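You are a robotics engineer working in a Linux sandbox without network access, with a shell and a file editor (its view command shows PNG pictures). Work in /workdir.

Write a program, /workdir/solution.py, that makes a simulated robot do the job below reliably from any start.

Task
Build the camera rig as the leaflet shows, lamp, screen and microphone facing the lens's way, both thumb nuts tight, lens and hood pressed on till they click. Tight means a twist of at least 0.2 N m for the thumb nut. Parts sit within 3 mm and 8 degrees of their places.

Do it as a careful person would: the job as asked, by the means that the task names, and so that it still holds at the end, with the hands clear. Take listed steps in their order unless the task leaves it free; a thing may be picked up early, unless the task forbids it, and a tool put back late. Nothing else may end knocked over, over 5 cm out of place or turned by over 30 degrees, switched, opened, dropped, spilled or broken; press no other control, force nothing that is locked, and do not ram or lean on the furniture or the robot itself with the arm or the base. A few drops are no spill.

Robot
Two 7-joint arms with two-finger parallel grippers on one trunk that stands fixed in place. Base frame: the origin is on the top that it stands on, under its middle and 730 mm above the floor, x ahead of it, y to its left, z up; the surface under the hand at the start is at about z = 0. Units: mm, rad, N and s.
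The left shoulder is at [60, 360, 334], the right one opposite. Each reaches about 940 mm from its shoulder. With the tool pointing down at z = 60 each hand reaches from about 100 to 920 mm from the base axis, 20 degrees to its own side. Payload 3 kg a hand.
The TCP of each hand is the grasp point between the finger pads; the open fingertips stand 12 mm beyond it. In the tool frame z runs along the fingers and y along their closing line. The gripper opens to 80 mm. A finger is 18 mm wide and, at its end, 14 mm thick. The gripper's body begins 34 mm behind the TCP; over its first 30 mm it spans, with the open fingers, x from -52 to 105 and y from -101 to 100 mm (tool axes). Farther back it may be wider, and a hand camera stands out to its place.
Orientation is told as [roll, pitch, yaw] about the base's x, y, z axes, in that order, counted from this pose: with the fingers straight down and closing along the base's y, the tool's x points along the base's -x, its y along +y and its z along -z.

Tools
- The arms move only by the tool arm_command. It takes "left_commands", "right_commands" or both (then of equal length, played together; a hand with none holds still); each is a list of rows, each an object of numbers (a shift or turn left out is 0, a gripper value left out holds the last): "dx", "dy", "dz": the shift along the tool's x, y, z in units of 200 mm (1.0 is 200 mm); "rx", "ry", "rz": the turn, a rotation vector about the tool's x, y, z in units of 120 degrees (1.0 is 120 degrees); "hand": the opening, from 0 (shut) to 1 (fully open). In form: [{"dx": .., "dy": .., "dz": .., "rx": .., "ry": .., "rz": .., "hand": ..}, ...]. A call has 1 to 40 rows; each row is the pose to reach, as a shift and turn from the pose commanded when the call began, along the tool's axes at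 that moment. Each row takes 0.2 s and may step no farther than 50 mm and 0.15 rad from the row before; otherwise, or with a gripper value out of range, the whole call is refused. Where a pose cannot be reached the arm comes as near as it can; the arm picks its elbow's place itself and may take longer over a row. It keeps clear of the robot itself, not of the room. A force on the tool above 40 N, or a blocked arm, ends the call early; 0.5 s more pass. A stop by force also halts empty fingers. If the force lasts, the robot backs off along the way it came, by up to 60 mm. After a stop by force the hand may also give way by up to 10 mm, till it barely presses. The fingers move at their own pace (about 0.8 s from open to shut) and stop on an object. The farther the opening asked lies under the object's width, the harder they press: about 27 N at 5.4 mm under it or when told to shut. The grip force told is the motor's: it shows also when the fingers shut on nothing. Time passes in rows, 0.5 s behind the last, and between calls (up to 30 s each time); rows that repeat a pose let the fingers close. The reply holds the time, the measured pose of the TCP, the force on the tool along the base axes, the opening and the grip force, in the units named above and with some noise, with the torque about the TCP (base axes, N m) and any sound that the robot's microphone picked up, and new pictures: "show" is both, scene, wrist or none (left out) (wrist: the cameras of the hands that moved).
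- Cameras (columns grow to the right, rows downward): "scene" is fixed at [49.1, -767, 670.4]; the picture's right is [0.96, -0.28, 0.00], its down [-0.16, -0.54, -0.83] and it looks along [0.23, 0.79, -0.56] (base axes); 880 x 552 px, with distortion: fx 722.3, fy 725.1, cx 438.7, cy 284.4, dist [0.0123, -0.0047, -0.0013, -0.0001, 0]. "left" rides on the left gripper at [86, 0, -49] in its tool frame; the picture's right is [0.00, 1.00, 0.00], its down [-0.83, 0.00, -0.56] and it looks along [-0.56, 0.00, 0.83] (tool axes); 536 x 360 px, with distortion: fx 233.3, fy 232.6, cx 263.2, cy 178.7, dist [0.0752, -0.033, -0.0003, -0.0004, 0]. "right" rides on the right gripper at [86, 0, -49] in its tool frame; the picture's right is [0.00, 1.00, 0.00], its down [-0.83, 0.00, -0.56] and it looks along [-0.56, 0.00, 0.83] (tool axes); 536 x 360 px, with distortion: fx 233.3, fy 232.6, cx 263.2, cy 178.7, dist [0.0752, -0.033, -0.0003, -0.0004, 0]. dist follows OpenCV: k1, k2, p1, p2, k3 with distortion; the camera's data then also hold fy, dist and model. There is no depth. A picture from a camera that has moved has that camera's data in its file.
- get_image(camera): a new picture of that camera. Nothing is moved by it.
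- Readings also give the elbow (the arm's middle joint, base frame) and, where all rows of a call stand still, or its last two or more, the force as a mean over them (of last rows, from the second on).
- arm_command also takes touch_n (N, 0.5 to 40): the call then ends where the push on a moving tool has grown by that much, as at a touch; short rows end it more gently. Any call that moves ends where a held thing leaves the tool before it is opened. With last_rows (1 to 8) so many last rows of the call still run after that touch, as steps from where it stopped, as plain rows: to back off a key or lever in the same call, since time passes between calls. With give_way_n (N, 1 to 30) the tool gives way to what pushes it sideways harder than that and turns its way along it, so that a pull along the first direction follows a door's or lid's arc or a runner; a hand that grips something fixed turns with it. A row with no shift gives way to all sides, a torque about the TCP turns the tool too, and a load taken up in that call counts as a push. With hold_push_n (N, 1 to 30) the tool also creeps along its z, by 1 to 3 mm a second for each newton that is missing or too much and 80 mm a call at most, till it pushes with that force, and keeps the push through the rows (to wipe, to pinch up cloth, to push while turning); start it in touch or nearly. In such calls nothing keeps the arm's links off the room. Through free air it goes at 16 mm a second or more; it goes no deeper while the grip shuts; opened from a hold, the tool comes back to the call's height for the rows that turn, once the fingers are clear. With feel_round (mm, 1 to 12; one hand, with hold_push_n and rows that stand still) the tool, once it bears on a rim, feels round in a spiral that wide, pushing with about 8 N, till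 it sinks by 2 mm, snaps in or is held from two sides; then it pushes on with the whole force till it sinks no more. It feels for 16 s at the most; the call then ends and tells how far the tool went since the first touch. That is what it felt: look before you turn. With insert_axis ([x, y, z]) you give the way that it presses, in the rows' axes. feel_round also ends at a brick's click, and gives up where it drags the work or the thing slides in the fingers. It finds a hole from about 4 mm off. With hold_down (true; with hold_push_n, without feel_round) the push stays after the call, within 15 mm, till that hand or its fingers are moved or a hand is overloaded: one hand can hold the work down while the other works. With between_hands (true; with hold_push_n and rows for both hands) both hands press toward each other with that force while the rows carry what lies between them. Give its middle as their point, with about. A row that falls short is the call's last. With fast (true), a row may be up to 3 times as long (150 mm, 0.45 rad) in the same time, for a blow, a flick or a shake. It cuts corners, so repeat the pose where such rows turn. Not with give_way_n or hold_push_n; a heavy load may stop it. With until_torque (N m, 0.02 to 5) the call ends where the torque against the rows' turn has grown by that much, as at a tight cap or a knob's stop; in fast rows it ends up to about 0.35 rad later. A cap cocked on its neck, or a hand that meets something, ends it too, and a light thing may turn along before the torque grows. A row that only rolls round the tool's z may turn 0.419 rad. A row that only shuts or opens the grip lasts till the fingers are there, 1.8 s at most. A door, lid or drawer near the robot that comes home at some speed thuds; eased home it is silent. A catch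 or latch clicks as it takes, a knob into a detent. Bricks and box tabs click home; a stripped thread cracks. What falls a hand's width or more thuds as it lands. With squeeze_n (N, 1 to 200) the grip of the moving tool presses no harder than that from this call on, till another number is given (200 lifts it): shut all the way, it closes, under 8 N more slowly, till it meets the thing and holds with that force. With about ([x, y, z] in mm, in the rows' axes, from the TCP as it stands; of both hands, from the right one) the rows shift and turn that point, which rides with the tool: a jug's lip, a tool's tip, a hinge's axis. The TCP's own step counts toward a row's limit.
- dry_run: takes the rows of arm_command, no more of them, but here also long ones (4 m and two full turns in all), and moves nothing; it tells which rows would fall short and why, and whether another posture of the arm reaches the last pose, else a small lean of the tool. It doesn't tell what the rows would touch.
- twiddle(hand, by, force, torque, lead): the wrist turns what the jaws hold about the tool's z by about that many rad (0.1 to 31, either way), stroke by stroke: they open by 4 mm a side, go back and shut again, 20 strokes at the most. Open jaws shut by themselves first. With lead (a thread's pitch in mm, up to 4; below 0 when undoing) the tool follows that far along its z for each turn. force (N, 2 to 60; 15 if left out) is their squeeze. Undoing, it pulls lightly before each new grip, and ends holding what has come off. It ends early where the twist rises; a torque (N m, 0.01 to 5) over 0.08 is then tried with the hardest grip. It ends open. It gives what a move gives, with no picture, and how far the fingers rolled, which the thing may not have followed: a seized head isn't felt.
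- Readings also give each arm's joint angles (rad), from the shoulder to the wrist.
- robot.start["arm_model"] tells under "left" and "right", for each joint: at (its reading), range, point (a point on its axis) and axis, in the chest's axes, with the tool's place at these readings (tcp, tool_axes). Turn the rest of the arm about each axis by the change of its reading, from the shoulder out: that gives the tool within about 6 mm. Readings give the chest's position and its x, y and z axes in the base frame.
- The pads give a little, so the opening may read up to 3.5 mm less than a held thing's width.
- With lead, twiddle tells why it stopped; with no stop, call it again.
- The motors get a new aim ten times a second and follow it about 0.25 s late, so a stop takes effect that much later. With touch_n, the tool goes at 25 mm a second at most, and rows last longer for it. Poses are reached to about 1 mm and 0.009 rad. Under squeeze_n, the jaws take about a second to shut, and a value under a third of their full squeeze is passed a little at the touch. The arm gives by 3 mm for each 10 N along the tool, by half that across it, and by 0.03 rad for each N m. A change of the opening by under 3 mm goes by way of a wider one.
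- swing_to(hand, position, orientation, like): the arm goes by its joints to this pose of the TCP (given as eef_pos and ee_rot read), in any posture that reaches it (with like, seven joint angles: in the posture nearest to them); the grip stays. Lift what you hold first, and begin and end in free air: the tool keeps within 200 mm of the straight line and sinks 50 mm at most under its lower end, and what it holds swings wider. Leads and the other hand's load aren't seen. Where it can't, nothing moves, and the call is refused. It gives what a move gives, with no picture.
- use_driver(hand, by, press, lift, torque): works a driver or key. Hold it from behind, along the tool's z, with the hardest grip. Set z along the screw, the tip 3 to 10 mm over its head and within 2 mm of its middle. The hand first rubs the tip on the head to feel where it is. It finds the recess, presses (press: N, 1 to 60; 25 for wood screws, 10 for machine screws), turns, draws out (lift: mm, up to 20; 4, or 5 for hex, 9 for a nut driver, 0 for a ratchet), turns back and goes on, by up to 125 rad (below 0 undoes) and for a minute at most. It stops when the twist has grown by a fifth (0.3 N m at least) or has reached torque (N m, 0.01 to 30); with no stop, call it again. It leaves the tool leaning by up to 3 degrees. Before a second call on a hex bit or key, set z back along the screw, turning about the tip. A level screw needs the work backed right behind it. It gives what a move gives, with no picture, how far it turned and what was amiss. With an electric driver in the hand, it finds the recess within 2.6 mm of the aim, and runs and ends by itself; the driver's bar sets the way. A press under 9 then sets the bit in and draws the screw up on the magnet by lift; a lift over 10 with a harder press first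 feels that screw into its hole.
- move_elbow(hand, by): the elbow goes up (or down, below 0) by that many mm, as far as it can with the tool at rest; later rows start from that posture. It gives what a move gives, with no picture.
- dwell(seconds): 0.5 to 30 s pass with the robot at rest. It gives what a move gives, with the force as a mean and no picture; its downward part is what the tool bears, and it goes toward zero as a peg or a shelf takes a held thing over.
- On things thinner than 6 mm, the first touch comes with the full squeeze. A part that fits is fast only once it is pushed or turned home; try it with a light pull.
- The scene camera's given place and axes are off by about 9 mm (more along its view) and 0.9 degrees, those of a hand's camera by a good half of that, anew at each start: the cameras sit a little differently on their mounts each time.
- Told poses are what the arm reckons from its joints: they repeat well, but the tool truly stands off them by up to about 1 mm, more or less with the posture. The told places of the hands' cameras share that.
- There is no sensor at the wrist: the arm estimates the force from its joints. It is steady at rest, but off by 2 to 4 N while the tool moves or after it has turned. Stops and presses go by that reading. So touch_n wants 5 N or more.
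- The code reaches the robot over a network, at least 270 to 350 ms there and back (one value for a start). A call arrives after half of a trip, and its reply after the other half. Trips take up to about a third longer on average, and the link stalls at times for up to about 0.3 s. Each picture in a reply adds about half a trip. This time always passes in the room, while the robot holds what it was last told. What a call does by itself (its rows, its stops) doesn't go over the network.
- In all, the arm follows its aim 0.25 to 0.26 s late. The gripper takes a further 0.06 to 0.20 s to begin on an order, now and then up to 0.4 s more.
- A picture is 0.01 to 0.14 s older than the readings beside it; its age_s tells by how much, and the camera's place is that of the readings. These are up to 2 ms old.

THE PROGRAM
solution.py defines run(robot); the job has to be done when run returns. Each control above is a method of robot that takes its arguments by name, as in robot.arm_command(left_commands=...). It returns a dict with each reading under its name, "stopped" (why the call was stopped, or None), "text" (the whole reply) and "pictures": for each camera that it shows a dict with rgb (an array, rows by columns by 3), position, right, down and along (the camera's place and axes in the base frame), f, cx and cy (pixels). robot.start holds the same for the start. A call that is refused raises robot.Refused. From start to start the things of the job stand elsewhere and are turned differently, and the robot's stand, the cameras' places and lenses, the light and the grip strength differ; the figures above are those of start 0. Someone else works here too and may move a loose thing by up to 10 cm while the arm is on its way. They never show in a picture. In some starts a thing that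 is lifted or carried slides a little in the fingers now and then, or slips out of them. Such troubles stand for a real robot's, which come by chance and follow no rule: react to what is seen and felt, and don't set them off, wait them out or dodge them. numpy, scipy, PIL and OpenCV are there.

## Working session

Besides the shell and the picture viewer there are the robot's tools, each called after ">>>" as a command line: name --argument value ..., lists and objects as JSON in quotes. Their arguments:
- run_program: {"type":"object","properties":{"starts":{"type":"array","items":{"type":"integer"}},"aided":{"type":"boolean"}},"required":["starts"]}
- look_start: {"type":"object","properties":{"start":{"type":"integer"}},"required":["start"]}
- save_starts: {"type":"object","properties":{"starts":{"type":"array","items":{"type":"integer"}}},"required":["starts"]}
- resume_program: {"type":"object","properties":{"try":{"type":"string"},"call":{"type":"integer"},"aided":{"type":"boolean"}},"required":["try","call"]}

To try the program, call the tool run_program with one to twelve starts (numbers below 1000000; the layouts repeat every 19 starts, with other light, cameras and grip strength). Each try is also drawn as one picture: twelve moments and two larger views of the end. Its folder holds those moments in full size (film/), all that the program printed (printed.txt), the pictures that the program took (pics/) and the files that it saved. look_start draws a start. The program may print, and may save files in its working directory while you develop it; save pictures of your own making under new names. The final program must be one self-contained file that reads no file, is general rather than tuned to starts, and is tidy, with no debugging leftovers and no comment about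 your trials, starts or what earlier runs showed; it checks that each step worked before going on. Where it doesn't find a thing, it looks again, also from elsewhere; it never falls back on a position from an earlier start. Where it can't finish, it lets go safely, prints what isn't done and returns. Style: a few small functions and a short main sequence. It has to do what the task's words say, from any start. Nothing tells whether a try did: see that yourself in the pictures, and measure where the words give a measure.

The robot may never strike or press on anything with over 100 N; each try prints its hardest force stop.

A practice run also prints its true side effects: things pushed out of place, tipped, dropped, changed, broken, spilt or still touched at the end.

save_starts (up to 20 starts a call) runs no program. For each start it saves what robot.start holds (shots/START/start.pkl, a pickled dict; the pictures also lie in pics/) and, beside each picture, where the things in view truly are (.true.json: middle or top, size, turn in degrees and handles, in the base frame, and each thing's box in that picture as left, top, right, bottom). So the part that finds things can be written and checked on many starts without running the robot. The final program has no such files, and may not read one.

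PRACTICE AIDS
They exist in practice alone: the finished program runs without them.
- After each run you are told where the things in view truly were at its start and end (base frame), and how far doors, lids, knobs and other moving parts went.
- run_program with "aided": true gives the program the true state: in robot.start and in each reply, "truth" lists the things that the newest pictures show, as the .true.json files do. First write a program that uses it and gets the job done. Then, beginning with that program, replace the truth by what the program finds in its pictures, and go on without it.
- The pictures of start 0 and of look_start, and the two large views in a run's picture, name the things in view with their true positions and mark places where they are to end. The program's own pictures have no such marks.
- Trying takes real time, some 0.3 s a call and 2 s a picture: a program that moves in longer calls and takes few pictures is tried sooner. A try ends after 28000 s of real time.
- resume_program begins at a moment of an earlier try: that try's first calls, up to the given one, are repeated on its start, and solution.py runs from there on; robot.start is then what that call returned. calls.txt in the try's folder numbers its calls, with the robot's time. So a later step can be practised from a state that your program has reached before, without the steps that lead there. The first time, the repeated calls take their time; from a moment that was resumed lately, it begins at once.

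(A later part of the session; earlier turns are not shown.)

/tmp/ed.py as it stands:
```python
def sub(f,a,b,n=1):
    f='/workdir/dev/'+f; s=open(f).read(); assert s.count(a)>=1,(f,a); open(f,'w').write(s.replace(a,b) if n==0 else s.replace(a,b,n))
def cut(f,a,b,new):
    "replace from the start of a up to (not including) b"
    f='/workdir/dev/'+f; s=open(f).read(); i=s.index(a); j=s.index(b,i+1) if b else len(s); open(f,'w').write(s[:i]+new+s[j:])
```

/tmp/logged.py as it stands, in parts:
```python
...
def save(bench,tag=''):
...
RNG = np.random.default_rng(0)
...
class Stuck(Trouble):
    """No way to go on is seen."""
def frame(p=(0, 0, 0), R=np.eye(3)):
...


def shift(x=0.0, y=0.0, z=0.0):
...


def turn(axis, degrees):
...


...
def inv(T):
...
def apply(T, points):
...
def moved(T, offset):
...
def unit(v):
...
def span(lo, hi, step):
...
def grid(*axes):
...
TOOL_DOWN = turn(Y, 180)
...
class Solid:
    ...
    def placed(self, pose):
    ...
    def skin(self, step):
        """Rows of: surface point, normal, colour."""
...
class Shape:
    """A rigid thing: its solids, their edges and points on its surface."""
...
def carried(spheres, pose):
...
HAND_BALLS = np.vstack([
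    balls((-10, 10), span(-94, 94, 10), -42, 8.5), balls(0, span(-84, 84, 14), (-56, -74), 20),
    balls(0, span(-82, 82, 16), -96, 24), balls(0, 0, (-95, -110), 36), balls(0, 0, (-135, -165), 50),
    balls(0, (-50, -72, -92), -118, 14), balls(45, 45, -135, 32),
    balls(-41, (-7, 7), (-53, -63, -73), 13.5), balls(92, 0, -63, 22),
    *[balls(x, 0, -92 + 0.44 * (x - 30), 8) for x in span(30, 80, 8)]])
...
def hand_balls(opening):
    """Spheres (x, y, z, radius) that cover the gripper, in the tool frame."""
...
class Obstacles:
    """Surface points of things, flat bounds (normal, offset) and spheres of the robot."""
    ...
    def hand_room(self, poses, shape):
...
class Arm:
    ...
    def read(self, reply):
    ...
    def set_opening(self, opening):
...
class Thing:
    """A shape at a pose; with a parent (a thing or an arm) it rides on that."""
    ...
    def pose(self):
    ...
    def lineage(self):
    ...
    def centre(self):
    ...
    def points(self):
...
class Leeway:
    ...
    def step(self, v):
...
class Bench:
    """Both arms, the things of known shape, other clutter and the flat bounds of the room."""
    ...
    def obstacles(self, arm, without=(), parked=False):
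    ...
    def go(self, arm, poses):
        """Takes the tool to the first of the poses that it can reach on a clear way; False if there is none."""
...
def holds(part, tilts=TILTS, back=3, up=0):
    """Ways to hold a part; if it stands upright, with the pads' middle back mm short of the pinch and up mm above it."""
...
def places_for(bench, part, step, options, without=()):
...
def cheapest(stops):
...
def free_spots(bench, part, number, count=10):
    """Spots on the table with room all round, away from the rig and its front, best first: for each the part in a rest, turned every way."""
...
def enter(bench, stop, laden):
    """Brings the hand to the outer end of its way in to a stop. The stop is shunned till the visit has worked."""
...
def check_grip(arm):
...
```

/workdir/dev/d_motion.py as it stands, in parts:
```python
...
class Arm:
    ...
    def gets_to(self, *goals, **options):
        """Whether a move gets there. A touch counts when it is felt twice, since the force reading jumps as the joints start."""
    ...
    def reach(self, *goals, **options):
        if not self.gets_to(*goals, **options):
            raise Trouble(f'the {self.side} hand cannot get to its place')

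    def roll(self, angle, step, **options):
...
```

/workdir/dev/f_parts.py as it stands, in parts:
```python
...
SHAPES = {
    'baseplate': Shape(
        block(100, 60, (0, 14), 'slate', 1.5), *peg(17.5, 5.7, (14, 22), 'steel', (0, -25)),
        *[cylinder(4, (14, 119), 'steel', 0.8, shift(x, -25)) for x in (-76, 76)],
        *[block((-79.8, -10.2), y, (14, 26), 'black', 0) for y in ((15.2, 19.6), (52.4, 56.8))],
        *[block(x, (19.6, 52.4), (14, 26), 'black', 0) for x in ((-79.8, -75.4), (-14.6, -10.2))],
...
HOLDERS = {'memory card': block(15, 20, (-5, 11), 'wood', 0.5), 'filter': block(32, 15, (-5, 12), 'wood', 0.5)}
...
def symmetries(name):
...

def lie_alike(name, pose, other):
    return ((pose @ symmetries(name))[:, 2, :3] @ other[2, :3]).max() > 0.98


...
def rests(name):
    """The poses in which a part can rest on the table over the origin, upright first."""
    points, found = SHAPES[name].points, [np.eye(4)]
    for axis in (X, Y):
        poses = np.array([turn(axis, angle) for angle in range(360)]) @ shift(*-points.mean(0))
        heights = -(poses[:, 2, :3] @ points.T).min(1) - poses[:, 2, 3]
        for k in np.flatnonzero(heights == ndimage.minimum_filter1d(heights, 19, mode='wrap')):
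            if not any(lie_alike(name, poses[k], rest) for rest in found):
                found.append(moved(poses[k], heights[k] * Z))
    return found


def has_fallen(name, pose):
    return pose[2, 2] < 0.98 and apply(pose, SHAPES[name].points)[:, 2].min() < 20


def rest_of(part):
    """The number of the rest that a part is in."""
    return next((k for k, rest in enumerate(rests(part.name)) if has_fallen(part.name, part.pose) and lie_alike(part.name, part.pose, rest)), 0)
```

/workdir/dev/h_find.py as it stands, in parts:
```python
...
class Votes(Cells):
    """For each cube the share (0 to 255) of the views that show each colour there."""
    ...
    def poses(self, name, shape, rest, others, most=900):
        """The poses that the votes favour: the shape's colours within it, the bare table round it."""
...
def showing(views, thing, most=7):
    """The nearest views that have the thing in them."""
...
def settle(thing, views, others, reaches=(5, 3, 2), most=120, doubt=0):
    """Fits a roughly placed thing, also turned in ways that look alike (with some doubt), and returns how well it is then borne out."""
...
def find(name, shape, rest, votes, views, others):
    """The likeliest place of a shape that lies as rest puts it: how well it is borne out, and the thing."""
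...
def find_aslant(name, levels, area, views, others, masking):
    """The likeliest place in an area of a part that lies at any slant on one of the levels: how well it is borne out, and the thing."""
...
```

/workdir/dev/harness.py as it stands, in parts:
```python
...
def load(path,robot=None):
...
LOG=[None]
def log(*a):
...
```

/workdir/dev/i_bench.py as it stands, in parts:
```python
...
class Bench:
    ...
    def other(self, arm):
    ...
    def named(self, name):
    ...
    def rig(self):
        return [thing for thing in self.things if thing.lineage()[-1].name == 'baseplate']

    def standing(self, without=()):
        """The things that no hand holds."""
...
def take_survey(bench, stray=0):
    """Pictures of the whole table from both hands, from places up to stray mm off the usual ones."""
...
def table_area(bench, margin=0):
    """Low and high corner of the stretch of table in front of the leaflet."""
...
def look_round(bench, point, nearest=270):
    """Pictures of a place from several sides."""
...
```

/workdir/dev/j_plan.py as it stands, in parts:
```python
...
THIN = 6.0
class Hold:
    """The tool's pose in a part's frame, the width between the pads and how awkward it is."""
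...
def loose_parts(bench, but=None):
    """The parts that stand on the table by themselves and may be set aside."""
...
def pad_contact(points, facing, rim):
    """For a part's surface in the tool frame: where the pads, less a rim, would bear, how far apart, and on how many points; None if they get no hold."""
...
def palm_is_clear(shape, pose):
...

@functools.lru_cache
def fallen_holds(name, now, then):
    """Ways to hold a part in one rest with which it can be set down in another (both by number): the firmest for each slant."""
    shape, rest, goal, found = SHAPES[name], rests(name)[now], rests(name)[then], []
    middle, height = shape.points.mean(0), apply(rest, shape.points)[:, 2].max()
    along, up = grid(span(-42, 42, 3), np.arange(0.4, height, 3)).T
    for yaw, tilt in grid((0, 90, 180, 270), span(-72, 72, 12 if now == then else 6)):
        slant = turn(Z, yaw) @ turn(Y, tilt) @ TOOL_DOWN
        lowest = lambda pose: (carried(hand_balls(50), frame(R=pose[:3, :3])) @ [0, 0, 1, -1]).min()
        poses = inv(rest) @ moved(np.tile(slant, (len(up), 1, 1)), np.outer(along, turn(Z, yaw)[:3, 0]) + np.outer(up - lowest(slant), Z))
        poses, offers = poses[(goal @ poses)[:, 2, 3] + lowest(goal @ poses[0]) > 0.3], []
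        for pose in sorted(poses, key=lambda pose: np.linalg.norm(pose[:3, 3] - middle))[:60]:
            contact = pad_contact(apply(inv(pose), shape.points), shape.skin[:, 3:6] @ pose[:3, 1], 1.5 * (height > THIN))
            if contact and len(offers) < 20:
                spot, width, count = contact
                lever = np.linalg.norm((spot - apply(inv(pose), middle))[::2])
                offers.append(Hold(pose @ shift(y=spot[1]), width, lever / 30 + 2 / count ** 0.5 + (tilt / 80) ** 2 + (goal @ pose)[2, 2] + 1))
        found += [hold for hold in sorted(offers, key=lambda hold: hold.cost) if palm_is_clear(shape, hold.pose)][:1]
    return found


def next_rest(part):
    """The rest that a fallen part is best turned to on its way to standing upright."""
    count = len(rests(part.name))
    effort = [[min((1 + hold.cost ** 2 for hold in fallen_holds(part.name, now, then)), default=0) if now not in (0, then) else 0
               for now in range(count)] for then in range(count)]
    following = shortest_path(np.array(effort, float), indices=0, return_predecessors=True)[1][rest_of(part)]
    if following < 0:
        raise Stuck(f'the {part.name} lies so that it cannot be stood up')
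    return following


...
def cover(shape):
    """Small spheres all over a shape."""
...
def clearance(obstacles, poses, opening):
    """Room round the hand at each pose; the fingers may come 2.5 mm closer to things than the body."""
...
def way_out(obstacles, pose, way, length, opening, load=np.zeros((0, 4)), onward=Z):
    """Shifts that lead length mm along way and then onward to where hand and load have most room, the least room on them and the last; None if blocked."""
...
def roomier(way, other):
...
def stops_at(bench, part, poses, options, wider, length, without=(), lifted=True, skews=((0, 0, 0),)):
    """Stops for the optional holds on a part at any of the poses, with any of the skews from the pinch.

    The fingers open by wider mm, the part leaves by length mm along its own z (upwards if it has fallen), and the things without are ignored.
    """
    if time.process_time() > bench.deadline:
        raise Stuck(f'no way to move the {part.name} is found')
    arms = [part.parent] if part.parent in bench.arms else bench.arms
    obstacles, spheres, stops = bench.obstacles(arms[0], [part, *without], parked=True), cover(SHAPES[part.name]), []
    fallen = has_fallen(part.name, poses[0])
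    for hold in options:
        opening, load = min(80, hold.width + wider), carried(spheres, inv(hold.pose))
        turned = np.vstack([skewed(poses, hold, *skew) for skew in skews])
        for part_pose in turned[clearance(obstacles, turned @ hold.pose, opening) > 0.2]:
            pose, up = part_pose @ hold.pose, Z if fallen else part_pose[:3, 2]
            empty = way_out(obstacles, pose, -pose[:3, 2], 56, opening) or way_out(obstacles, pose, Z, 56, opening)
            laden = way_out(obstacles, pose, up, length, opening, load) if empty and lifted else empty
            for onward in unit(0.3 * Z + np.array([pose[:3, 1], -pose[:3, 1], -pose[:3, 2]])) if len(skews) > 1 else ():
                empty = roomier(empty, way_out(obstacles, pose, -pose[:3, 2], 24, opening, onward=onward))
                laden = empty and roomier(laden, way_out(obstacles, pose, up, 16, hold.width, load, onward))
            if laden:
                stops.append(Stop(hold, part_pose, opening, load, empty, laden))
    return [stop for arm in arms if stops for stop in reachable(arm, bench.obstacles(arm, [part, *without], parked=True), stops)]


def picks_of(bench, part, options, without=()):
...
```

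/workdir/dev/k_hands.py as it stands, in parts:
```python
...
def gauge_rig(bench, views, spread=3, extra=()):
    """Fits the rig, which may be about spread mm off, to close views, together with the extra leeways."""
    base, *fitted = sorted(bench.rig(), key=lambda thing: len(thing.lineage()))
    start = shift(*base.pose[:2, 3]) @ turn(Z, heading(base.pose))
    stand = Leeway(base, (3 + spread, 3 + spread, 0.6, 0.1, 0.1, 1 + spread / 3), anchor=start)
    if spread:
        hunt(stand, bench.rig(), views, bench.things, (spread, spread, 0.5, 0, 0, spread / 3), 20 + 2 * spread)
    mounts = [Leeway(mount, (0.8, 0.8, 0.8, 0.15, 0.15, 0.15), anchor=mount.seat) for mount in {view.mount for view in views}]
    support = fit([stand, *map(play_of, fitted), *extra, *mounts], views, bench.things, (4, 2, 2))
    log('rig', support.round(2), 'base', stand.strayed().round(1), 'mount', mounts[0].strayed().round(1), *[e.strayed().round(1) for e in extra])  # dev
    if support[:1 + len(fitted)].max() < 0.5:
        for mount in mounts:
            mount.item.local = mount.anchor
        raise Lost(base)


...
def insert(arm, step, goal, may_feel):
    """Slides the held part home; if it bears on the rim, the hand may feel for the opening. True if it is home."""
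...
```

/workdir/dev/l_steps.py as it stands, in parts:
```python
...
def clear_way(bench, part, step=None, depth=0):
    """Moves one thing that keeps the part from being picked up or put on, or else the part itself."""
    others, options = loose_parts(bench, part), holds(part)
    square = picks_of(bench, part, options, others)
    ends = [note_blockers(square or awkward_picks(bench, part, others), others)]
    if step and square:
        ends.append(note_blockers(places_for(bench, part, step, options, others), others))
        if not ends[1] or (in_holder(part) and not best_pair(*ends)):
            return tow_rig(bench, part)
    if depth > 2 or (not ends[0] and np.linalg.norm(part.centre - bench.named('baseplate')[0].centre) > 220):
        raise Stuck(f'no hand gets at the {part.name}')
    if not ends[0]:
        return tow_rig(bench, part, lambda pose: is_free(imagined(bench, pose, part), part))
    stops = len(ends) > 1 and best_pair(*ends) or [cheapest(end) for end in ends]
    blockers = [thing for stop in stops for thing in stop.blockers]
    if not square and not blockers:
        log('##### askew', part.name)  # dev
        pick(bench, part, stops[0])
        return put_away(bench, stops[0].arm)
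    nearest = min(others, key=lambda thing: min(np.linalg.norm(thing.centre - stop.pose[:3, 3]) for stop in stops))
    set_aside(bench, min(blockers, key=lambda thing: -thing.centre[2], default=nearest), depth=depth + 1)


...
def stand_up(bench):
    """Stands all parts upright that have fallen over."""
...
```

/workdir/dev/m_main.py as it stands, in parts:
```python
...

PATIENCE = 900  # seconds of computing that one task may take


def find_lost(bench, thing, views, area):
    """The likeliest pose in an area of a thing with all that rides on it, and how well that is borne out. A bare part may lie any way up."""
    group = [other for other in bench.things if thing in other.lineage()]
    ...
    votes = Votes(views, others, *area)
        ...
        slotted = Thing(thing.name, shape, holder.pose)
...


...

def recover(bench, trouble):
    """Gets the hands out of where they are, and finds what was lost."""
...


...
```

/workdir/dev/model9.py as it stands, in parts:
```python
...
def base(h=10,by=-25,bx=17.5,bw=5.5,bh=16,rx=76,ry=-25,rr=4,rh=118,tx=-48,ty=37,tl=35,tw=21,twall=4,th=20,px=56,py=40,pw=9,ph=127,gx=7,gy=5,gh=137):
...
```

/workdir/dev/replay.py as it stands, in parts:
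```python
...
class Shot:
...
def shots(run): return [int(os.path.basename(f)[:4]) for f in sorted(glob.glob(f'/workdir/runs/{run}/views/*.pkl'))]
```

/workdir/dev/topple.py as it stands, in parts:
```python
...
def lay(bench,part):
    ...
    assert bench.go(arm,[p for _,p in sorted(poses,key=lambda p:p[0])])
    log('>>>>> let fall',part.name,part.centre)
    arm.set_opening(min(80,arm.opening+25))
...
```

View /workdir/v/a.png

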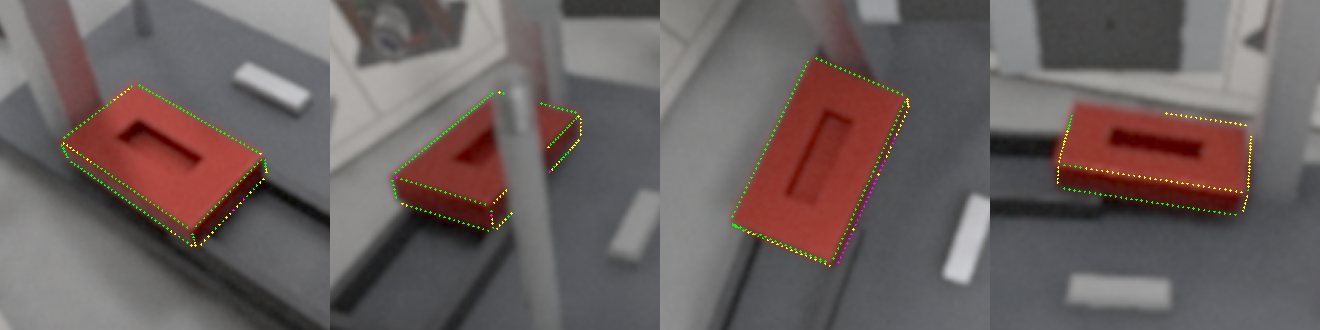

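```bash
cd /workdir; cat > /tmp/e4.py <<'E'
import sys; sys.path.insert(0,'/tmp')
from ed import *
cut('m_main.py','def find_lost(','def recover(','''def square(centre, half):
    return centre[:2] - half, centre[:2] + half


def find_lost(bench, thing, views, area):
    """The likeliest place in an area of a thing with all that rides on it: how well it is borne out, and a stand-in there.

    A bare part may lie any way up, also on the rig.
    """
    group = [other for other in bench.things if thing in other.lineage()]
    shape = Shape(*[solid.placed(inv(thing.pose) @ other.pose) for other in group for solid in other.shape.solids])
    others, is_bare = [other for other in bench.standing() if other not in group], thing in loose_parts(bench)
    votes = Votes(views, others, *area)
    finds = [find(thing.name, shape, rest, votes, views, others) for rest in (rests(thing.name) if is_bare else [shift(z=-shape.points[:, 2].min())])]
    for holder in bench.named('holder') * (is_bare and thing.name in HOLDERS):
        slotted = Thing(thing.name, shape, holder.pose)
        finds.append((settle(slotted, views, others), slotted))
    finds = [(belief - 0.04 * (found.pose[2, 2] < 0.98), found) for belief, found in finds if found and len(showing(views, found)) > 1]
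    if is_bare and all(belief < 0.95 for belief, _ in finds):
        base, *fitted = bench.rig()
        levels = [level for level in LEVELS if level <= max([26] + [part.points()[:, 2].max() for part in fitted])]
        masking = [other for other in others if other is not base and (other not in fitted or other.shape.colours[0] == shape.colours[0])]
        belief, found = find_aslant(thing.name, levels, square(base.centre, 170) if np.ptp(area, axis=0).max() > 600 else area, views, others, masking)
        finds.append((belief - 0.12, found))
    log('finds', *[f'{b:.2f}@{t.centre.round()}' for b, t in finds])  # dev
    return max(finds, key=lambda find: find[0], default=(0, None))


def look_again(bench, thing):
    """Finds a thing that is no longer where it was: first round that place, then all over the table. A doubtful find is looked at closely."""
    place, radius = thing.centre * [1, 1, 0], thing.shape.radius
    for stray in (None, 0, 70):
        views = look_round(bench, place, 240 + radius) if stray is None else take_survey(bench, stray)
        belief, found = find_lost(bench, thing, views, square(place, 170 + radius) if stray is None else table_area(bench))
        if 0.5 < belief < 0.95:
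            belief, found = find_lost(bench, thing, showing(views, found, 3) + look_round(bench, found.centre, 180 + radius), square(found.centre, 30 + radius))
        log('look again', thing.name, belief, found and found.pose[:3, 3], found and found.pose[2, :3])  # dev
        if belief > 0.68:
            thing.local = found.pose
            return
    raise Stuck(f'the {thing.name} is nowhere to be seen')


''')
sub('m_main.py',"PATIENCE = 900  # seconds of computing that one task may take\n","PATIENCE = 900  # seconds of computing that one task may take\nLEVELS = (5, 14, 26, 54, 90, 113)  # heights at which a part may come to lie on the rig\n")
sub('i_bench.py',"        return [thing for thing in self.things if thing.lineage()[-1].name == 'baseplate']","        \"\"\"The baseplate and, after it, what is fitted to it.\"\"\"\n        return sorted((thing for thing in self.things if thing.lineage()[-1].name == 'baseplate'), key=lambda thing: len(thing.lineage()))")
sub('k_hands.py',"    base, *fitted = sorted(bench.rig(), key=lambda thing: len(thing.lineage()))\n","    base, *fitted = bench.rig()\n")
cut('f_parts.py','def lie_alike(','@functools','''def likeness_of_lie(name, pose, other):
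    """The cosine of the tilt between two poses of a part."""
    return ((pose @ symmetries(name))[:, 2, :3] @ other[2, :3]).max()


''')
sub('f_parts.py',"if not any(lie_alike(name, poses[k], rest) for rest in found):","if all(likeness_of_lie(name, poses[k], rest) < 0.98 for rest in found):")
cut('f_parts.py','def has_fallen(',None,'''def has_fallen(name, pose):
    """Whether a part is not upright, unless it points forward from the rig."""
    return pose[2, 2] < 0.98 and (name not in ('lens', 'hood', 'windscreen') or apply(pose, SHAPES[name].points)[:, 2].min() < 28)


def rest_of(part):
    """The number of the rest that a part is nearest to."""
    return has_fallen(part.name, part.pose) * int(np.argmax([likeness_of_lie(part.name, part.pose, rest) for rest in rests(part.name)]))
''')
sub('j_plan.py',"""    if following < 0:
        raise Stuck(f'the {part.name} lies so that it cannot be stood up')
    return following
""","""    if following < 0 < rest_of(part):
        raise Stuck(f'the {part.name} lies so that it cannot be stood up')
    return max(following, 0)
""")
sub('l_steps.py',"np.linalg.norm(part.centre - bench.named('baseplate')[0].centre) > 220):\n        raise","(np.linalg.norm(part.centre - bench.rig()[0].centre) > 220 or part.points()[:, 2].min() > 8)):\n        raise")
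sub('d_motion.py',"""        if not self.gets_to(*goals, **options):
            raise""","""        if not self.gets_to(*goals, **options):
            self.shunned += self.shunned[-1:] * self.short
            raise""")
E
python3 /tmp/e4.py; grep -n "lie_alike" dev/*.py; cat > /tmp/rig49.py <<'E'
import sys; sys.path.insert(0,'/workdir/dev')
from replay import *
import harness, simplan, l_steps
harness.LOG[0]=sys.stdout
run='027_start49'; N=shots(run)
b=load(glob.glob(f'/workdir/runs/{run}/ck_*_end.pkl')[0]); p=b.named('release plate')[0]; p.local=shift(334,-90)
for ns,area in (([n for n in N if n>90],table_area(b)),([84,86,88,90],square(p.centre,210))):
    V=[Shot(run,n).view for n in ns]; t0=time.time()
    bel,f=find_lost(b,p,V,area); print(bel,f.centre,time.time()-t0)
p.local=f.pose; print(rest_of(p),has_fallen(p.name,p.pose))
for a in b.arms: a.shunned=[]
t0=time.time()
try: l_steps.stand_up(b)
finally: print(simplan.out,time.time()-t0)
E
python3 /tmp/rig49.py
```

```text
      # finds 0.43@[ 200. -474.   11.] 0.33@[621. 169.  20.] 0.35@[ 200. -464.   11.] 0.38@[ 202. -469.   10.] 0.39@[ 344. -453.   35.] 0.99@[398. -84.  26.]
0.9854071280541202 [398.21 -83.88  25.8 ] 43.69990253448486
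      # finds 0.32@[ 226. -101.   11.] 0.46@[ 346. -299.   20.] 0.25@[425. -84.  11.] 0.14@[ 497. -250.   11.] 0.40@[ 494. -181.   35.] 0.83@[400. -85.  26.]
0.8269416329531823 [399.51 -84.57  26.  ] 14.837912797927856
3 True
      # ##### turn over release plate 3 4 15 111 False
      # ##### set aside release plate 111
[] 22.422048807144165Traceback (most recent call last):
  File "/tmp/rig49.py", line 13, in <module>
    try: l_steps.stand_up(b)
         ~~~~~~~~~~~~~~~~^^^
  File "/workdir/dev/l_steps.py", line 81, in stand_up
    turn_over(bench, fallen[0])
    ~~~~~~~~~^^^^^^^^^^^^^^^^^^
  File "/workdir/dev/l_steps.py", line 70, in turn_over
    return set_aside(bench, part, places)
  File "/workdir/dev/l_steps.py", line 59, in set_aside
    move_to(bench, part, targets(), depth)
    ~~~~~~~^^^^^^^^^^^^^^^^^^^^^^^^^^^^^^^
  File "/workdir/dev/l_steps.py", line 35, in move_to
    clear_way(bench, part, depth=depth)
    ~~~~~~~~~^^^^^^^^^^^^^^^^^^^^^^^^^^
  File "/workdir/dev/l_steps.py", line 15, in clear_way
    raise Stuck(f'no hand gets at the {part.name}')
a_geometry.Stuck: no hand gets at the release plate
```

```bash
cd /workdir; cat > /tmp/rig49b.py <<'E'
import sys; sys.path.insert(0,'/workdir/dev')
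from replay import *
run='027_start49'
b=load(glob.glob(f'/workdir/runs/{run}/ck_*_end.pkl')[0]); p=b.named('release plate')[0]; base=b.rig()[0]
if not os.path.exists('/tmp/p49.npy'):
    p.local=shift(334,-90); np.save('/tmp/p49.npy',find_lost(b,p,[Shot(run,n).view for n in (84,86,88,90)],square(p.centre,210))[1].pose)
p.local=np.load('/tmp/p49.npy')
for a in b.arms: a.shunned=[]
print(apply(inv(base.pose),p.centre),b.things[0].pose[:3,3],[r[2,:3].round(2) for r in rests(p.name)])
ob=b.obstacles(b.arms[0],[p],parked=True); orig=Obstacles(base.points(),b.bounds,None)
for h in holds(p):
    P=p.pose@symmetries(p.name)@h.pose; L=inv(base.pose)@P[0]
    print(round(h.width),L[:3,3].round(),L[:3,2].round(2),L[:3,0].round(1),'fing',ob.hand_room(P,hand_balls(h.width+14)[len(HAND_BALLS):])[0].round(1),'hand',ob.hand_room(P,HAND_BALLS)[0].round(1),orig.hand_room(P,HAND_BALLS)[0].round(1))
E
python3 /tmp/rig49b.py
```

```text
[ 9.16 37.42 26.01] [469.95 -56.72  -0.  ] [array([0., 0., 1.]), array([0., 1., 0.]), array([ 0.  ,  0.5 , -0.87]), array([ 0.,  0., -1.]), array([-1.,  0.,  0.])]
40 [10. 37. 41.] [-0.65  0.06 -0.76] [ 0.8 -0.  -0.7] fing 12.1 hand -27.8 -27.8
40 [ 9. 37. 30.] [-0.48  0.05 -0.88] [ 0.9 -0.  -0.5] fing 1.0 hand -34.3 -34.3
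40 [10. 37. 32.] [-0.29  0.04 -0.96] [ 1.  -0.1 -0.3] fing 3.8 hand -27.9 -27.9
40 [ 9. 37. 28.] [-0.08  0.03 -1.  ] [ 1.  -0.1 -0.1] fing 0.8 hand -10.8 -10.8
40 [10. 37. 32.] [ 0.13  0.01 -0.99] [ 1.  -0.1  0.1] fing 4.5 hand -7.0 -7.0
40 [ 9. 37. 30.] [ 0.33 -0.   -0.94] [ 0.9 -0.1  0.3] fing 1.3 hand -10.6 -10.6
40 [ 9. 37. 30.] [ 0.52 -0.01 -0.85] [ 0.9 -0.1  0.5] fing 1.2 hand -20.1 -20.1
40 [ 9. 37. 30.] [ 0.68 -0.03 -0.73] [ 0.7 -0.1  0.7] fing 1.0 hand -12.4 -12.4
40 [10. 37. 38.] [ 0.82 -0.04 -0.57] [ 0.6 -0.1  0.8] fing 10.1 hand -22.9 -22.9
70 [11. 40. 41.] [-0.1  -0.56 -0.82] [ 0.   0.8 -0.6] fing -2.7 hand -16.9 -2.7
70 [ 9. 37. 30.] [-0.1  -0.38 -0.92] [ 0.   0.9 -0.4] fing -3.6 hand -16.5 -10.9
70 [10. 37. 32.] [-0.09 -0.18 -0.98] [ 0.   1.  -0.2] fing -3.4 hand -18.9 -18.9
70 [ 9. 37. 28.] [-0.08  0.03 -1.  ] [0.1 1.  0. ] fing -3.5 hand -20.2 -20.2
70 [10. 37. 32.] [-0.07  0.23 -0.97] [0.1 1.  0.2] fing -3.6 hand -12.5 -12.5
70 [ 9. 37. 30.] [-0.05  0.43 -0.9 ] [0.1 0.9 0.4] fing -3.8 hand -10.4 -10.4
70 [ 9. 37. 30.] [-0.03  0.61 -0.79] [0.1 0.8 0.6] fing -3.3 hand -22.8 -22.8
70 [ 9. 37. 30.] [-0.01  0.76 -0.65] [0.1 0.6 0.8] fing -4.0 hand -20.6 -20.6
70 [10. 37. 38.] [ 0.01  0.88 -0.48] [0.1 0.5 0.9] fing -2.8 hand -18.6 -18.6
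40 [10. 37. 41.] [ 0.52 -0.01 -0.85] [-0.9  0.1 -0.5] fing 12.1 hand 4.6 4.6
40 [ 9. 37. 30.] [ 0.33 -0.   -0.94] [-0.9  0.1 -0.3] fing 1.3 hand 1.5 1.5
40 [10. 37. 32.] [ 0.13  0.01 -0.99] [-1.   0.1 -0.1] fing 4.5 hand -11.2 -11.2
40 [ 9. 37. 28.] [-0.08  0.03 -1.  ] [-1.   0.1  0.1] fing 0.8 hand -10.8 -10.8
40 [10. 37. 32.] [-0.29  0.04 -0.96] [-1.   0.1  0.3] fing 3.8 hand -27.9 -27.9
40 [ 9. 37. 30.] [-0.48  0.05 -0.88] [-0.9  0.   0.5] fing 1.0 hand -34.3 -34.3
40 [ 9. 37. 30.] [-0.65  0.06 -0.76] [-0.8  0.   0.7] fing 1.3 hand -28.6 -28.6
40 [ 9. 37. 30.] [-0.79  0.06 -0.6 ] [-0.6  0.   0.8] fing 1.3 hand -20.4 -20.4
40 [10. 37. 38.] [-0.9   0.07 -0.43] [-0.4  0.   0.9] fing 10.8 hand -27.5 -19.2
70 [10. 34. 41.] [-0.03  0.61 -0.79] [-0.1 -0.8 -0.6] fing -3.2 hand -21.9 -21.9
70 [ 9. 37. 30.] [-0.05  0.43 -0.9 ] [-0.1 -0.9 -0.4] fing -3.8 hand -10.4 -10.4
70 [10. 37. 32.] [-0.07  0.23 -0.97] [-0.1 -1.  -0.2] fing -3.6 hand -12.5 -12.5
70 [ 9. 37. 28.] [-0.08  0.03 -1.  ] [-0.1 -1.  -0. ] fing -3.5 hand -20.2 -20.2
70 [10. 37. 32.] [-0.09 -0.18 -0.98] [-0.  -1.   0.2] fing -3.4 hand -18.9 -18.9
70 [ 9. 37. 30.] [-0.1  -0.38 -0.92] [-0.  -0.9  0.4] fing -3.6 hand -10.9 -10.9
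70 [ 9. 37. 30.] [-0.1  -0.56 -0.82] [-0.  -0.8  0.6] fing -3.2 hand -5.2 -5.2
70 [ 9. 37. 30.] [-0.1  -0.72 -0.68] [ 0.  -0.7  0.7] fing -3.8 hand -21.7 2.5
70 [10. 37. 38.] [-0.1  -0.85 -0.52] [ 0.  -0.5  0.9] fing -3.2 hand -48.4 9.3
```

```bash
cd /workdir; cat > /tmp/e5.py <<'E'
import sys; sys.path.insert(0,'/tmp')
from ed import *
cut('j_plan.py','@functools.lru_cache\ndef fallen_holds','def next_rest(','''@functools.lru_cache
def fallen_holds(name, now, then):
    """Ways to hold a part in one rest with which it can be set down in another (both by number): the firmest for each slant.

    If it stays in its rest, it may also be held towards its ends.
    """
    shape, rest, goal, found = SHAPES[name], rests(name)[now], rests(name)[then], {}
    middle, height = shape.points.mean(0), apply(rest, shape.points)[:, 2].max()
    along, up = grid(span(-42, 42, 3), np.arange(0.4, height, 3)).T
    lowest = lambda pose: (carried(hand_balls(50), frame(R=pose[:3, :3])) @ [0, 0, 1, -1]).min()
    for yaw, tilt, aside in grid((0, 90, 180, 270), span(-72, 72, 12 if now == then else 6), (0, -0.5, 0.5) if now == then else (0,)):
        slant, way = turn(Z, yaw) @ turn(Y, tilt) @ TOOL_DOWN, turn(Z, yaw)[:3, 0]
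        poses = inv(rest) @ moved(np.tile(slant, (len(up), 1, 1)), np.outer(along, way) + np.outer(up - lowest(slant), Z))
        poses, offers = poses[(goal @ poses)[:, 2, 3] + lowest(goal @ poses[0]) > 0.3], []
        aim = middle + aside * (apply(rest, shape.points) @ way).max() * way @ rest[:3, :3]
        for pose in sorted(poses, key=lambda pose: np.linalg.norm(pose[:3, 3] - aim))[:20 if aside else 60]:
            contact = pad_contact(apply(inv(pose), shape.points), shape.skin[:, 3:6] @ pose[:3, 1], 1.5 * (height > THIN))
            if contact and len(offers) < (4 if aside else 20):
                spot, width, count = contact
                lever = np.linalg.norm((spot - apply(inv(pose), middle))[::2])
                offers.append(Hold(pose @ shift(y=spot[1]), width, lever / 30 + 2 / count ** 0.5 + (tilt / 80) ** 2 + (goal @ pose)[2, 2] + 1))
        for hold in [hold for hold in sorted(offers, key=lambda hold: hold.cost) if palm_is_clear(shape, hold.pose)][:1]:
            found[hold.pose.tobytes()] = hold
    return list(found.values())


''')
sub('j_plan.py',"""            laden = way_out(obstacles, pose, up, length, opening, load) if empty and lifted else empty
""","""            laden = way_out(obstacles, pose, up, length, opening, load) if empty and lifted else empty
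            if fallen and empty and not laden:
                laden = way_out(obstacles, pose, Z, 8, hold.width, load, -pose[:3, 2])
""")
E
python3 /tmp/e5.py; cat > /tmp/rig49c.py <<'E'
import sys; sys.path.insert(0,'/workdir/dev')
from replay import *
import harness, simplan, l_steps
harness.LOG[0]=sys.stdout
run='027_start49'
b=load(glob.glob(f'/workdir/runs/{run}/ck_*_end.pkl')[0]); p=b.named('release plate')[0]; base=b.rig()[0]
p.local=np.load('/tmp/p49.npy')
for a in b.arms: a.shunned=[]
t0=time.time(); H=holds(p); print(len(H),time.time()-t0)
ob=b.obstacles(b.arms[0],[p],parked=True)
for h in H:
    P=p.pose@symmetries(p.name)@h.pose; L=inv(base.pose)@P[0]; op=h.width+14
    if clearance(ob,P,op)[0]>0:
        load_=carried(cover(p.shape),inv(h.pose))
        print(round(h.width),L[:3,3].round(),L[:3,2].round(2),L[:3,0].round(1),clearance(ob,P,op).round(1),[bool(w) for w in (way_out(ob,P[0],-P[0][:3,2],56,op),way_out(ob,P[0],Z,56,op),way_out(ob,P[0],Z,24,op,load_),way_out(ob,P[0],Z,8,h.width,load_,-P[0][:3,2]))],len(picks_of(b,p,[h])))
t0=time.time()
try: l_steps.stand_up(b)
finally: print(simplan.out,time.time()-t0)
E
python3 /tmp/rig49c.py 2>&1 | tail -32
```

```text
108 1.0416615009307861
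40 [10. 37. 41.] [ 0.52 -0.01 -0.85] [-0.9  0.1 -0.5] [  2.1 -30.3] [False, True, False, False] 0
40 [-5. 38. 31.] [ 0.33 -0.   -0.94] [-0.9  0.1 -0.3] [  2.6 -32.5] [True, True, False, False] 0
40 [-6. 38. 30.] [ 0.13  0.01 -0.99] [-1.   0.1 -0.1] [  1.2 -36.8] [True, True, False, False] 0
      # ##### turn over release plate 3 4 15 111 False
      # ##### set aside release plate 111
[] 54.36197900772095
Traceback (most recent call last):
  File "/tmp/rig49c.py", line 17, in <module>
    try: l_steps.stand_up(b)
         ~~~~~~~~~~~~~~~~^^^
  File "/workdir/dev/l_steps.py", line 81, in stand_up
    turn_over(bench, fallen[0])
    ~~~~~~~~~^^^^^^^^^^^^^^^^^^
  File "/workdir/dev/l_steps.py", line 70, in turn_over
    return set_aside(bench, part, places)
  File "/workdir/dev/l_steps.py", line 59, in set_aside
    move_to(bench, part, targets(), depth)
    ~~~~~~~^^^^^^^^^^^^^^^^^^^^^^^^^^^^^^^
  File "/workdir/dev/l_steps.py", line 35, in move_to
    clear_way(bench, part, depth=depth)
    ~~~~~~~~~^^^^^^^^^^^^^^^^^^^^^^^^^^
  File "/workdir/dev/l_steps.py", line 15, in clear_way
    raise Stuck(f'no hand gets at the {part.name}')
a_geometry.Stuck: no hand gets at the release plate
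```

```bash
cd /workdir; cat > /tmp/e6.py <<'E'
import sys; sys.path.insert(0,'/tmp')
from ed import *
sub('j_plan.py',"""            if fallen and empty and not laden:
                laden = way_out(obstacles, pose, Z, 8, hold.width, load, -pose[:3, 2])
""","""            for aslant in unit(2 * Z + np.vstack([pose[:3, :2].T, -pose[:3, :2].T])) if fallen and empty and not laden else ():
                laden = roomier(laden, way_out(obstacles, pose, aslant, 16, hold.width, load))
""")
E
python3 /tmp/e6.py; python3 /tmp/rig49c.py 2>&1 | tail -22
```

```text
108 0.8471634387969971
40 [10. 37. 41.] [ 0.52 -0.01 -0.85] [-0.9  0.1 -0.5] [  2.1 -30.3] [False, True, False, False] 0
40 [-5. 38. 31.] [ 0.33 -0.   -0.94] [-0.9  0.1 -0.3] [  2.6 -32.5] [True, True, False, False] 0
40 [-6. 38. 30.] [ 0.13  0.01 -0.99] [-1.   0.1 -0.1] [  1.2 -36.8] [True, True, False, False] 0
      # ##### turn over release plate 3 4 15 111 True
      # ##### turn over release plate 4 0 11 171 False
      # ##### set aside release plate 171
      # ##### turn over release plate 4 0 11 171 True
['[release plate:lw40t30', '->[225. 150.]]', '[release plate:rw21t0', '->[320. 300.]]', '[release plate:rw10t60', '->[258.  93.]]'] 15.724599838256836
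```

```bash
cd /workdir; cat > dev/drops.py <<'E'
"""practice only: lets chosen parts fall over the rig or the table, then lets the recovery work"""
import sys; sys.path.insert(0,'/workdir/dev')
from harness import *
import harness, m_main
from m_main import *
def trial(robot,plan,upto):
    plan=dict(plan); real,again=m_main.put_on,m_main.look_again
    def put_on2(bench,arm,step):
        how=plan.pop(step.name,None)
        if how:
            part=arm.held
            if how=='rig':
                enter(bench,cheapest(places_for(bench,part,step,[arm.hold])),True); arm.shunned.pop()
                bench.go(arm,[moved(arm.aim,RNG.uniform((-30,-30,20),(30,30,60))) for _ in range(20)])
            else:
                spot=next(free_spots(bench,part,0))[0][:3,3]
                bench.go(arm,[frame(spot+h*Z,arm.aim[:3,:3])@turn(Z,a)@turn(Y,b) for h in (150,200) for a in (0,60,-60,120,-120) for b in (25,-25,0)])
            log('>>>>> let fall',part.name,how,part.centre); arm.way_back=[]
            arm.set_opening(min(80,arm.opening+25)); arm.set_opening(0); check_grip(arm)
        if not plan: raise Stuck('the practice is over')
        return real(bench,arm,step)
    def again2(bench,thing):
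        try: again(bench,thing)
        finally:
            log('>>>>> found',thing.name,thing.centre.round(),thing.pose[2,:3].round(2),'truth',[(t.get('middle'),t.get('size')) for k,t in TRUTH.items() if thing.name in k]); save(bench,'_found')
    m_main.put_on,m_main.look_again=put_on2,again2
    TRUTH={}
    look=Bench.look
    class R:
        start=robot.start; Refused=robot.Refused
        def __getattr__(s,k):
            f=getattr(robot,k)
            def g(**a):
                r=f(**a)
                try:
                    T=r.get('truth') or []
                    for i,t in enumerate(T if isinstance(T,list) else sum(T.values(),[])): TRUTH[t['name']+str(sum(u['name']==t['name'] for u in T[:i]))]=t
                except Exception: pass
                return r
            return g
    m_main.run(R())
E
python3 - <<'E'
import re,json,glob
for s in (48,51,52,54,56,40):
    print(s,open(f'/workdir/runs/027_start{s}/calls.log').readline()[:90])
print(open(glob.glob('/workdir/shots/*/pics/*.true.json')[0]).read()[:500])
E
```

```text
48 1 t1 arm_command {'left_commands': 3} -> [556.2  79.3 400.1] F[-1.  -0.1 -0.9] M[-0.1  -0.
51 1 t1 arm_command {'left_commands': 2} -> [634.5 111.1 400.1] F[-0.9 -0.2  0.6] M[-0.03 -0.
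52 1 t2 arm_command {'left_commands': 4} -> [607.9 170.6 399.9] F[-0.1  0.5  1. ] M[0.07 0.07
54 1 t1 arm_command {'left_commands': 3} -> [586.  258.9 400.2] F[-0.2 -1.1  0. ] M[ 0.12 -0.
56 1 t2 arm_command {'left_commands': 5} -> [519.7 263.2 400.3] F[ 1.2  0.2 -0.2] M[-0.04  0.
40 1 t1 arm_command {'left_commands': 3} -> [587.5  99.8 400. ] F[ 1.1  0.5 -0.1] M[-0.1   0.
{"time_s": 0.0, "things": [{"name": "rig baseplate", "centre": [430.0, 13.0, 69.0], "size": [200.0, 120.0, 137.0], "yaw": -86.0, "tilt": 0, "foot_top_z": [0.0, 137.0], "box": [444, 282, 585, 402]}, {"name": "release plate", "centre": [182.0, 208.0, 11.0], "size": [70.0, 40.0, 21.0], "yaw": 55.0, "tilt": 0, "foot_top_z": [0.0, 21.0], "box": [305, 349, 336, 393]}, {"name": "video camera", "centre": [483.0, 264.0, 39.0], "size": [110.0, 78.0, 53.0], "yaw": -83.0, "tilt": 90, "foot_top_z": [0.0, 78.
```

```bash
cd /workdir; sed -i "s/(t.get('middle'),t.get('size'))/(t.get('centre'),t.get('tilt'))/" dev/drops.py; cat > solution.py <<'E'
import sys; sys.path.insert(0,'/workdir/dev')
from harness import *
import m_main, drops
PLANS={556.2:{'release plate':'rig','camera':'table','memory card':'table'},
       634.5:{'power bank':'rig','battery':'rig','side grip':'rig'},
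       586.0:{'camera':'rig','side grip':'table','bridge bar':'rig'},
       519.7:{'release plate':'table','power bank':'table','memory card':'rig'}}
def run(robot):
    x=robot.start['left_eef_pos'][0]
    drops.trial(robot,PLANS[min(PLANS,key=lambda k:abs(k-x))],0)
E
python3 -c "import solution"
```

```text
(no output)
```

>>> run_program --starts '[48,51,54,56]' --aided true

```text
start 48: the program ran to its end; ended at 510 s after 235 calls; force stops 1, the hardest at 40 N; side effects: none; picture: runs/028_start48/film.png
truly, at the start (base frame, mm): rig baseplate middle [430.0, -77.0, 69.0], turned -104.0 degrees; release plate middle [565.0, 275.0, 11.0], turned 159.0 degrees; video camera middle [393.0, 118.0, 39.0], turned -66.0 degrees; camera battery middle [236.0, 141.0, 21.0], turned 115.0 degrees; memory card middle [535.0, 205.0, 21.0], turned -123.0 degrees; side grip middle [386.0, -268.0, 45.0], turned 16.0 degrees; side grip middle [323.0, -358.0, 45.0], turned -106.0 degrees; bridge bar middle [236.0, 35.0, 10.0], turned 23.0 degrees; amber filter middle [455.0, -260.0, 34.0], turned -104.0 degrees; microphone middle [202.0, -368.0, 18.0], turned 136.0 degrees; windscreen middle [588.0, -433.0, 20.0], turned 2.0 degrees; monitor middle [257.0, 217.0, 31.0], turned 177.0 degrees; power bank middle [551.0, -363.0, 20.0], turned -97.0 degrees; thumb nut middle [452.0, -448.0, 7.0], turned -34.0 degrees; camera lens middle [484.0, 116.0, 26.0], turned 6.0 degrees; lens hood middle [459.0, 351.0, 11.0], turned 30.0 degrees
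truly, at the end (base frame, mm): rig baseplate middle [430.0, -77.0, 69.0], turned -104.0 degrees; release plate middle [406.0, -70.0, 25.0], turned -104.0 degrees; video camera middle [402.0, -70.0, 65.0], turned -103.0 degrees; camera battery middle [236.0, 141.0, 21.0], turned 115.0 degrees; memory card middle [595.0, 304.0, 1.0], turned 0.0 degrees; side grip middle [386.0, -268.0, 45.0], turned 16.0 degrees; side grip middle [323.0, -358.0, 45.0], turned -106.0 degrees; bridge bar middle [236.0, 35.0, 10.0], turned 23.0 degrees; video lamp middle [222.0, -132.0, 26.0], turned 55.0 degrees; amber filter middle [455.0, -260.0, 34.0], turned -104.0 degrees; shock mount middle [400.0, 210.0, 17.0], turned 131.0 degrees; microphone middle [202.0, -368.0, 18.0], turned 136.0 degrees; windscreen middle [588.0, -433.0, 20.0], turned 2.0 degrees; monitor middle [257.0, 217.0, 31.0], turned 177.0 degrees; power bank middle [476.0, -42.0, 34.0], turned 76.0 degrees; thumb nut middle [452.0, -448.0, 7.0], turned -34.0 degrees
the release plate is not where it was; trying again
the camera is not where it was; trying again
the memory card is not where it was; trying again
the memory card is not where it was; trying again
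Stopped, because there is no room for the memory card. Not fitted: memory card, battery, side grip, side grip, bridge bar, thumb nut, thumb nut, lens, hood, shock mount, lamp, microphone, filter, windscreen, monitor.

start 51: the program ran to its end; ended at 600 s after 270 calls; force stops 0; side effects: none; picture: runs/028_start51/film.png
truly, at the start (base frame, mm): rig baseplate middle [425.0, -96.0, 69.0], turned -88.0 degrees; release plate middle [197.0, 12.0, 11.0], turned -92.0 degrees; video camera middle [443.0, 97.0, 39.0], turned -88.0 degrees; memory card middle [447.0, 296.0, 21.0], turned -91.0 degrees; side grip middle [314.0, -229.0, 45.0], turned -68.0 degrees; side grip middle [320.0, -41.0, 45.0], turned -82.0 degrees; bridge bar middle [261.0, -100.0, 10.0], turned -89.0 degrees; video lamp middle [143.0, -110.0, 26.0], turned -53.0 degrees; amber filter middle [602.0, -328.0, 34.0], turned -87.0 degrees; shock mount middle [241.0, 115.0, 17.0], turned 30.0 degrees; microphone middle [488.0, -433.0, 18.0], turned 153.0 degrees; windscreen middle [484.0, -269.0, 20.0], turned 172.0 degrees; monitor middle [306.0, 196.0, 31.0], turned -23.0 degrees; power bank middle [355.0, -338.0, 20.0], turned -97.0 degrees; thumb nut middle [169.0, -251.0, 7.0], turned -56.0 degrees; thumb nut middle [248.0, -354.0, 7.0], turned -13.0 degrees
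truly, at the end (base frame, mm): rig baseplate middle [425.0, -96.0, 69.0], turned -88.0 degrees; release plate middle [400.0, -96.0, 25.0], turned 93.0 degrees; video camera middle [397.0, -97.0, 65.0], turned -87.0 degrees; camera battery middle [449.0, -114.0, 23.0], turned -79.0 degrees; memory card middle [402.0, -136.0, 87.0], turned 93.0 degrees; side grip middle [314.0, -229.0, 45.0], turned -68.0 degrees; side grip middle [554.0, 320.0, 45.0], turned 9.0 degrees; bridge bar middle [261.0, -100.0, 10.0], turned -89.0 degrees; video lamp middle [143.0, -110.0, 26.0], turned -53.0 degrees; amber filter middle [602.0, -328.0, 34.0], turned -87.0 degrees; shock mount middle [241.0, 115.0, 17.0], turned 30.0 degrees; microphone middle [488.0, -433.0, 18.0], turned 153.0 degrees; windscreen middle [484.0, -269.0, 20.0], turned 172.0 degrees; monitor middle [306.0, 196.0, 31.0], turned -23.0 degrees; power bank middle [459.0, -49.0, 34.0], turned -88.0 degrees; thumb nut middle [169.0, -251.0, 7.0], turned -56.0 degrees
the power bank is not where it was; trying again
the right arm finds no way to its side; trying again
the right arm finds no way to its side; trying again
the battery is not where it was; trying again
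Stopped, because no hand gets at the battery. Not fitted: battery, side grip, side grip, bridge bar, thumb nut, thumb nut, lens, hood, shock mount, lamp, microphone, filter, windscreen, monitor.

start 54: the program ran to its end; ended at 579 s after 272 calls; force stops 0; side effects: none; picture: runs/028_start54/film.png
truly, at the start (base frame, mm): rig baseplate middle [421.0, 54.0, 69.0], turned -91.0 degrees; release plate middle [173.0, 19.0, 11.0], turned 177.0 degrees; video camera middle [468.0, 239.0, 39.0], turned -92.0 degrees; camera battery middle [205.0, 239.0, 21.0], turned 169.0 degrees; memory card middle [431.0, 376.0, 21.0], turned -62.0 degrees; side grip middle [478.0, -124.0, 45.0], turned -47.0 degrees; side grip middle [425.0, -224.0, 45.0], turned 11.0 degrees; bridge bar middle [241.0, 113.0, 10.0], turned 156.0 degrees; video lamp middle [218.0, -279.0, 26.0], turned 69.0 degrees; amber filter middle [476.0, -246.0, 34.0], turned -88.0 degrees; shock mount middle [239.0, -170.0, 17.0], turned -178.0 degrees; microphone middle [554.0, -245.0, 18.0], turned 153.0 degrees; windscreen middle [423.0, -117.0, 20.0], turned -58.0 degrees; monitor middle [382.0, 442.0, 31.0], turned 9.0 degrees; power bank middle [252.0, -81.0, 20.0], turned -58.0 degrees; thumb nut middle [350.0, -115.0, 7.0], turned -111.0 degrees
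truly, at the end (base frame, mm): rig baseplate middle [421.0, 54.0, 69.0], turned -91.0 degrees; release plate middle [396.0, 54.0, 25.0], turned -91.0 degrees; video camera middle [594.0, 326.0, 55.0], turned 175.0 degrees; camera battery middle [205.0, 239.0, 21.0], turned 169.0 degrees; memory card middle [431.0, 376.0, 21.0], turned -62.0 degrees; side grip middle [478.0, -124.0, 45.0], turned -47.0 degrees; side grip middle [425.0, -224.0, 45.0], turned 11.0 degrees; bridge bar middle [239.0, 114.0, 10.0], turned 156.0 degrees; video lamp middle [218.0, -279.0, 26.0], turned 69.0 degrees; amber filter middle [476.0, -246.0, 34.0], turned -88.0 degrees; shock mount middle [239.0, -170.0, 17.0], turned -178.0 degrees; microphone middle [554.0, -245.0, 18.0], turned 153.0 degrees; windscreen middle [423.0, -117.0, 20.0], turned -58.0 degrees; monitor middle [382.0, 442.0, 31.0], turned 9.0 degrees; power bank middle [458.0, 98.0, 34.0], turned -91.0 degrees; thumb nut middle [350.0, -115.0, 7.0], turned -111.0 degrees
the camera is not where it was; trying again
Stopped, because no hand gets at the camera. Not fitted: camera, memory card, battery, side grip, side grip, bridge bar, thumb nut, thumb nut, lens, hood, shock mount, lamp, microphone, filter, windscreen, monitor.

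start 56: the program ran to its end; ended at 1137 s after 509 calls; force stops 1, the hardest at 40 N; side effects: none; picture: runs/028_start56/film.png
truly, at the start (base frame, mm): rig baseplate middle [425.0, 56.0, 69.0], turned -86.0 degrees; release plate middle [112.0, 122.0, 11.0], turned -175.0 degrees; video camera middle [441.0, 237.0, 39.0], turned -102.0 degrees; camera battery middle [165.0, 10.0, 21.0], turned 124.0 degrees; memory card middle [345.0, 220.0, 21.0], turned -123.0 degrees; side grip middle [489.0, -89.0, 45.0], turned -5.0 degrees; side grip middle [405.0, -256.0, 45.0], turned -157.0 degrees; bridge bar middle [255.0, -38.0, 10.0], turned 107.0 degrees; video lamp middle [421.0, -99.0, 26.0], turned -79.0 degrees; amber filter middle [606.0, -228.0, 34.0], turned -66.0 degrees; shock mount middle [181.0, -165.0, 17.0], turned 128.0 degrees; microphone middle [340.0, -282.0, 18.0], turned -8.0 degrees; windscreen middle [482.0, -139.0, 20.0], turned 13.0 degrees; monitor middle [255.0, 145.0, 31.0], turned 81.0 degrees; power bank middle [345.0, -137.0, 20.0], turned -60.0 degrees; thumb nut middle [478.0, -223.0, 7.0], turned 72.0 degrees
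truly, at the end (base frame, mm): rig baseplate middle [425.0, 56.0, 69.0], turned -86.0 degrees; release plate middle [400.0, 55.0, 25.0], turned -86.0 degrees; video camera middle [397.0, 55.0, 65.0], turned -85.0 degrees; camera battery middle [165.0, 10.0, 21.0], turned 124.0 degrees; memory card middle [554.0, 379.0, 16.0], turned 0.0 degrees; side grip middle [489.0, -89.0, 45.0], turned -5.0 degrees; side grip middle [405.0, -256.0, 45.0], turned -157.0 degrees; bridge bar middle [255.0, -38.0, 10.0], turned 107.0 degrees; video lamp middle [421.0, -99.0, 26.0], turned -79.0 degrees; amber filter middle [606.0, -228.0, 34.0], turned -66.0 degrees; shock mount middle [181.0, -165.0, 17.0], turned 128.0 degrees; microphone middle [340.0, -282.0, 18.0], turned -8.0 degrees; windscreen middle [482.0, -139.0, 20.0], turned 13.0 degrees; monitor middle [255.0, 145.0, 31.0], turned 81.0 degrees; power bank middle [457.0, 104.0, 34.0], turned 94.0 degrees; thumb nut middle [478.0, -223.0, 7.0], turned 72.0 degrees
the release plate is not where it was; trying again
the power bank is not where it was; trying again
the lens is not where it was; trying again
the memory card is not where it was; trying again
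Stopped, because the practice is over. Not fitted: memory card, battery, side grip, side grip, bridge bar, thumb nut, thumb nut, lens, hood, shock mount, lamp, microphone, filter, windscreen, monitor.
```

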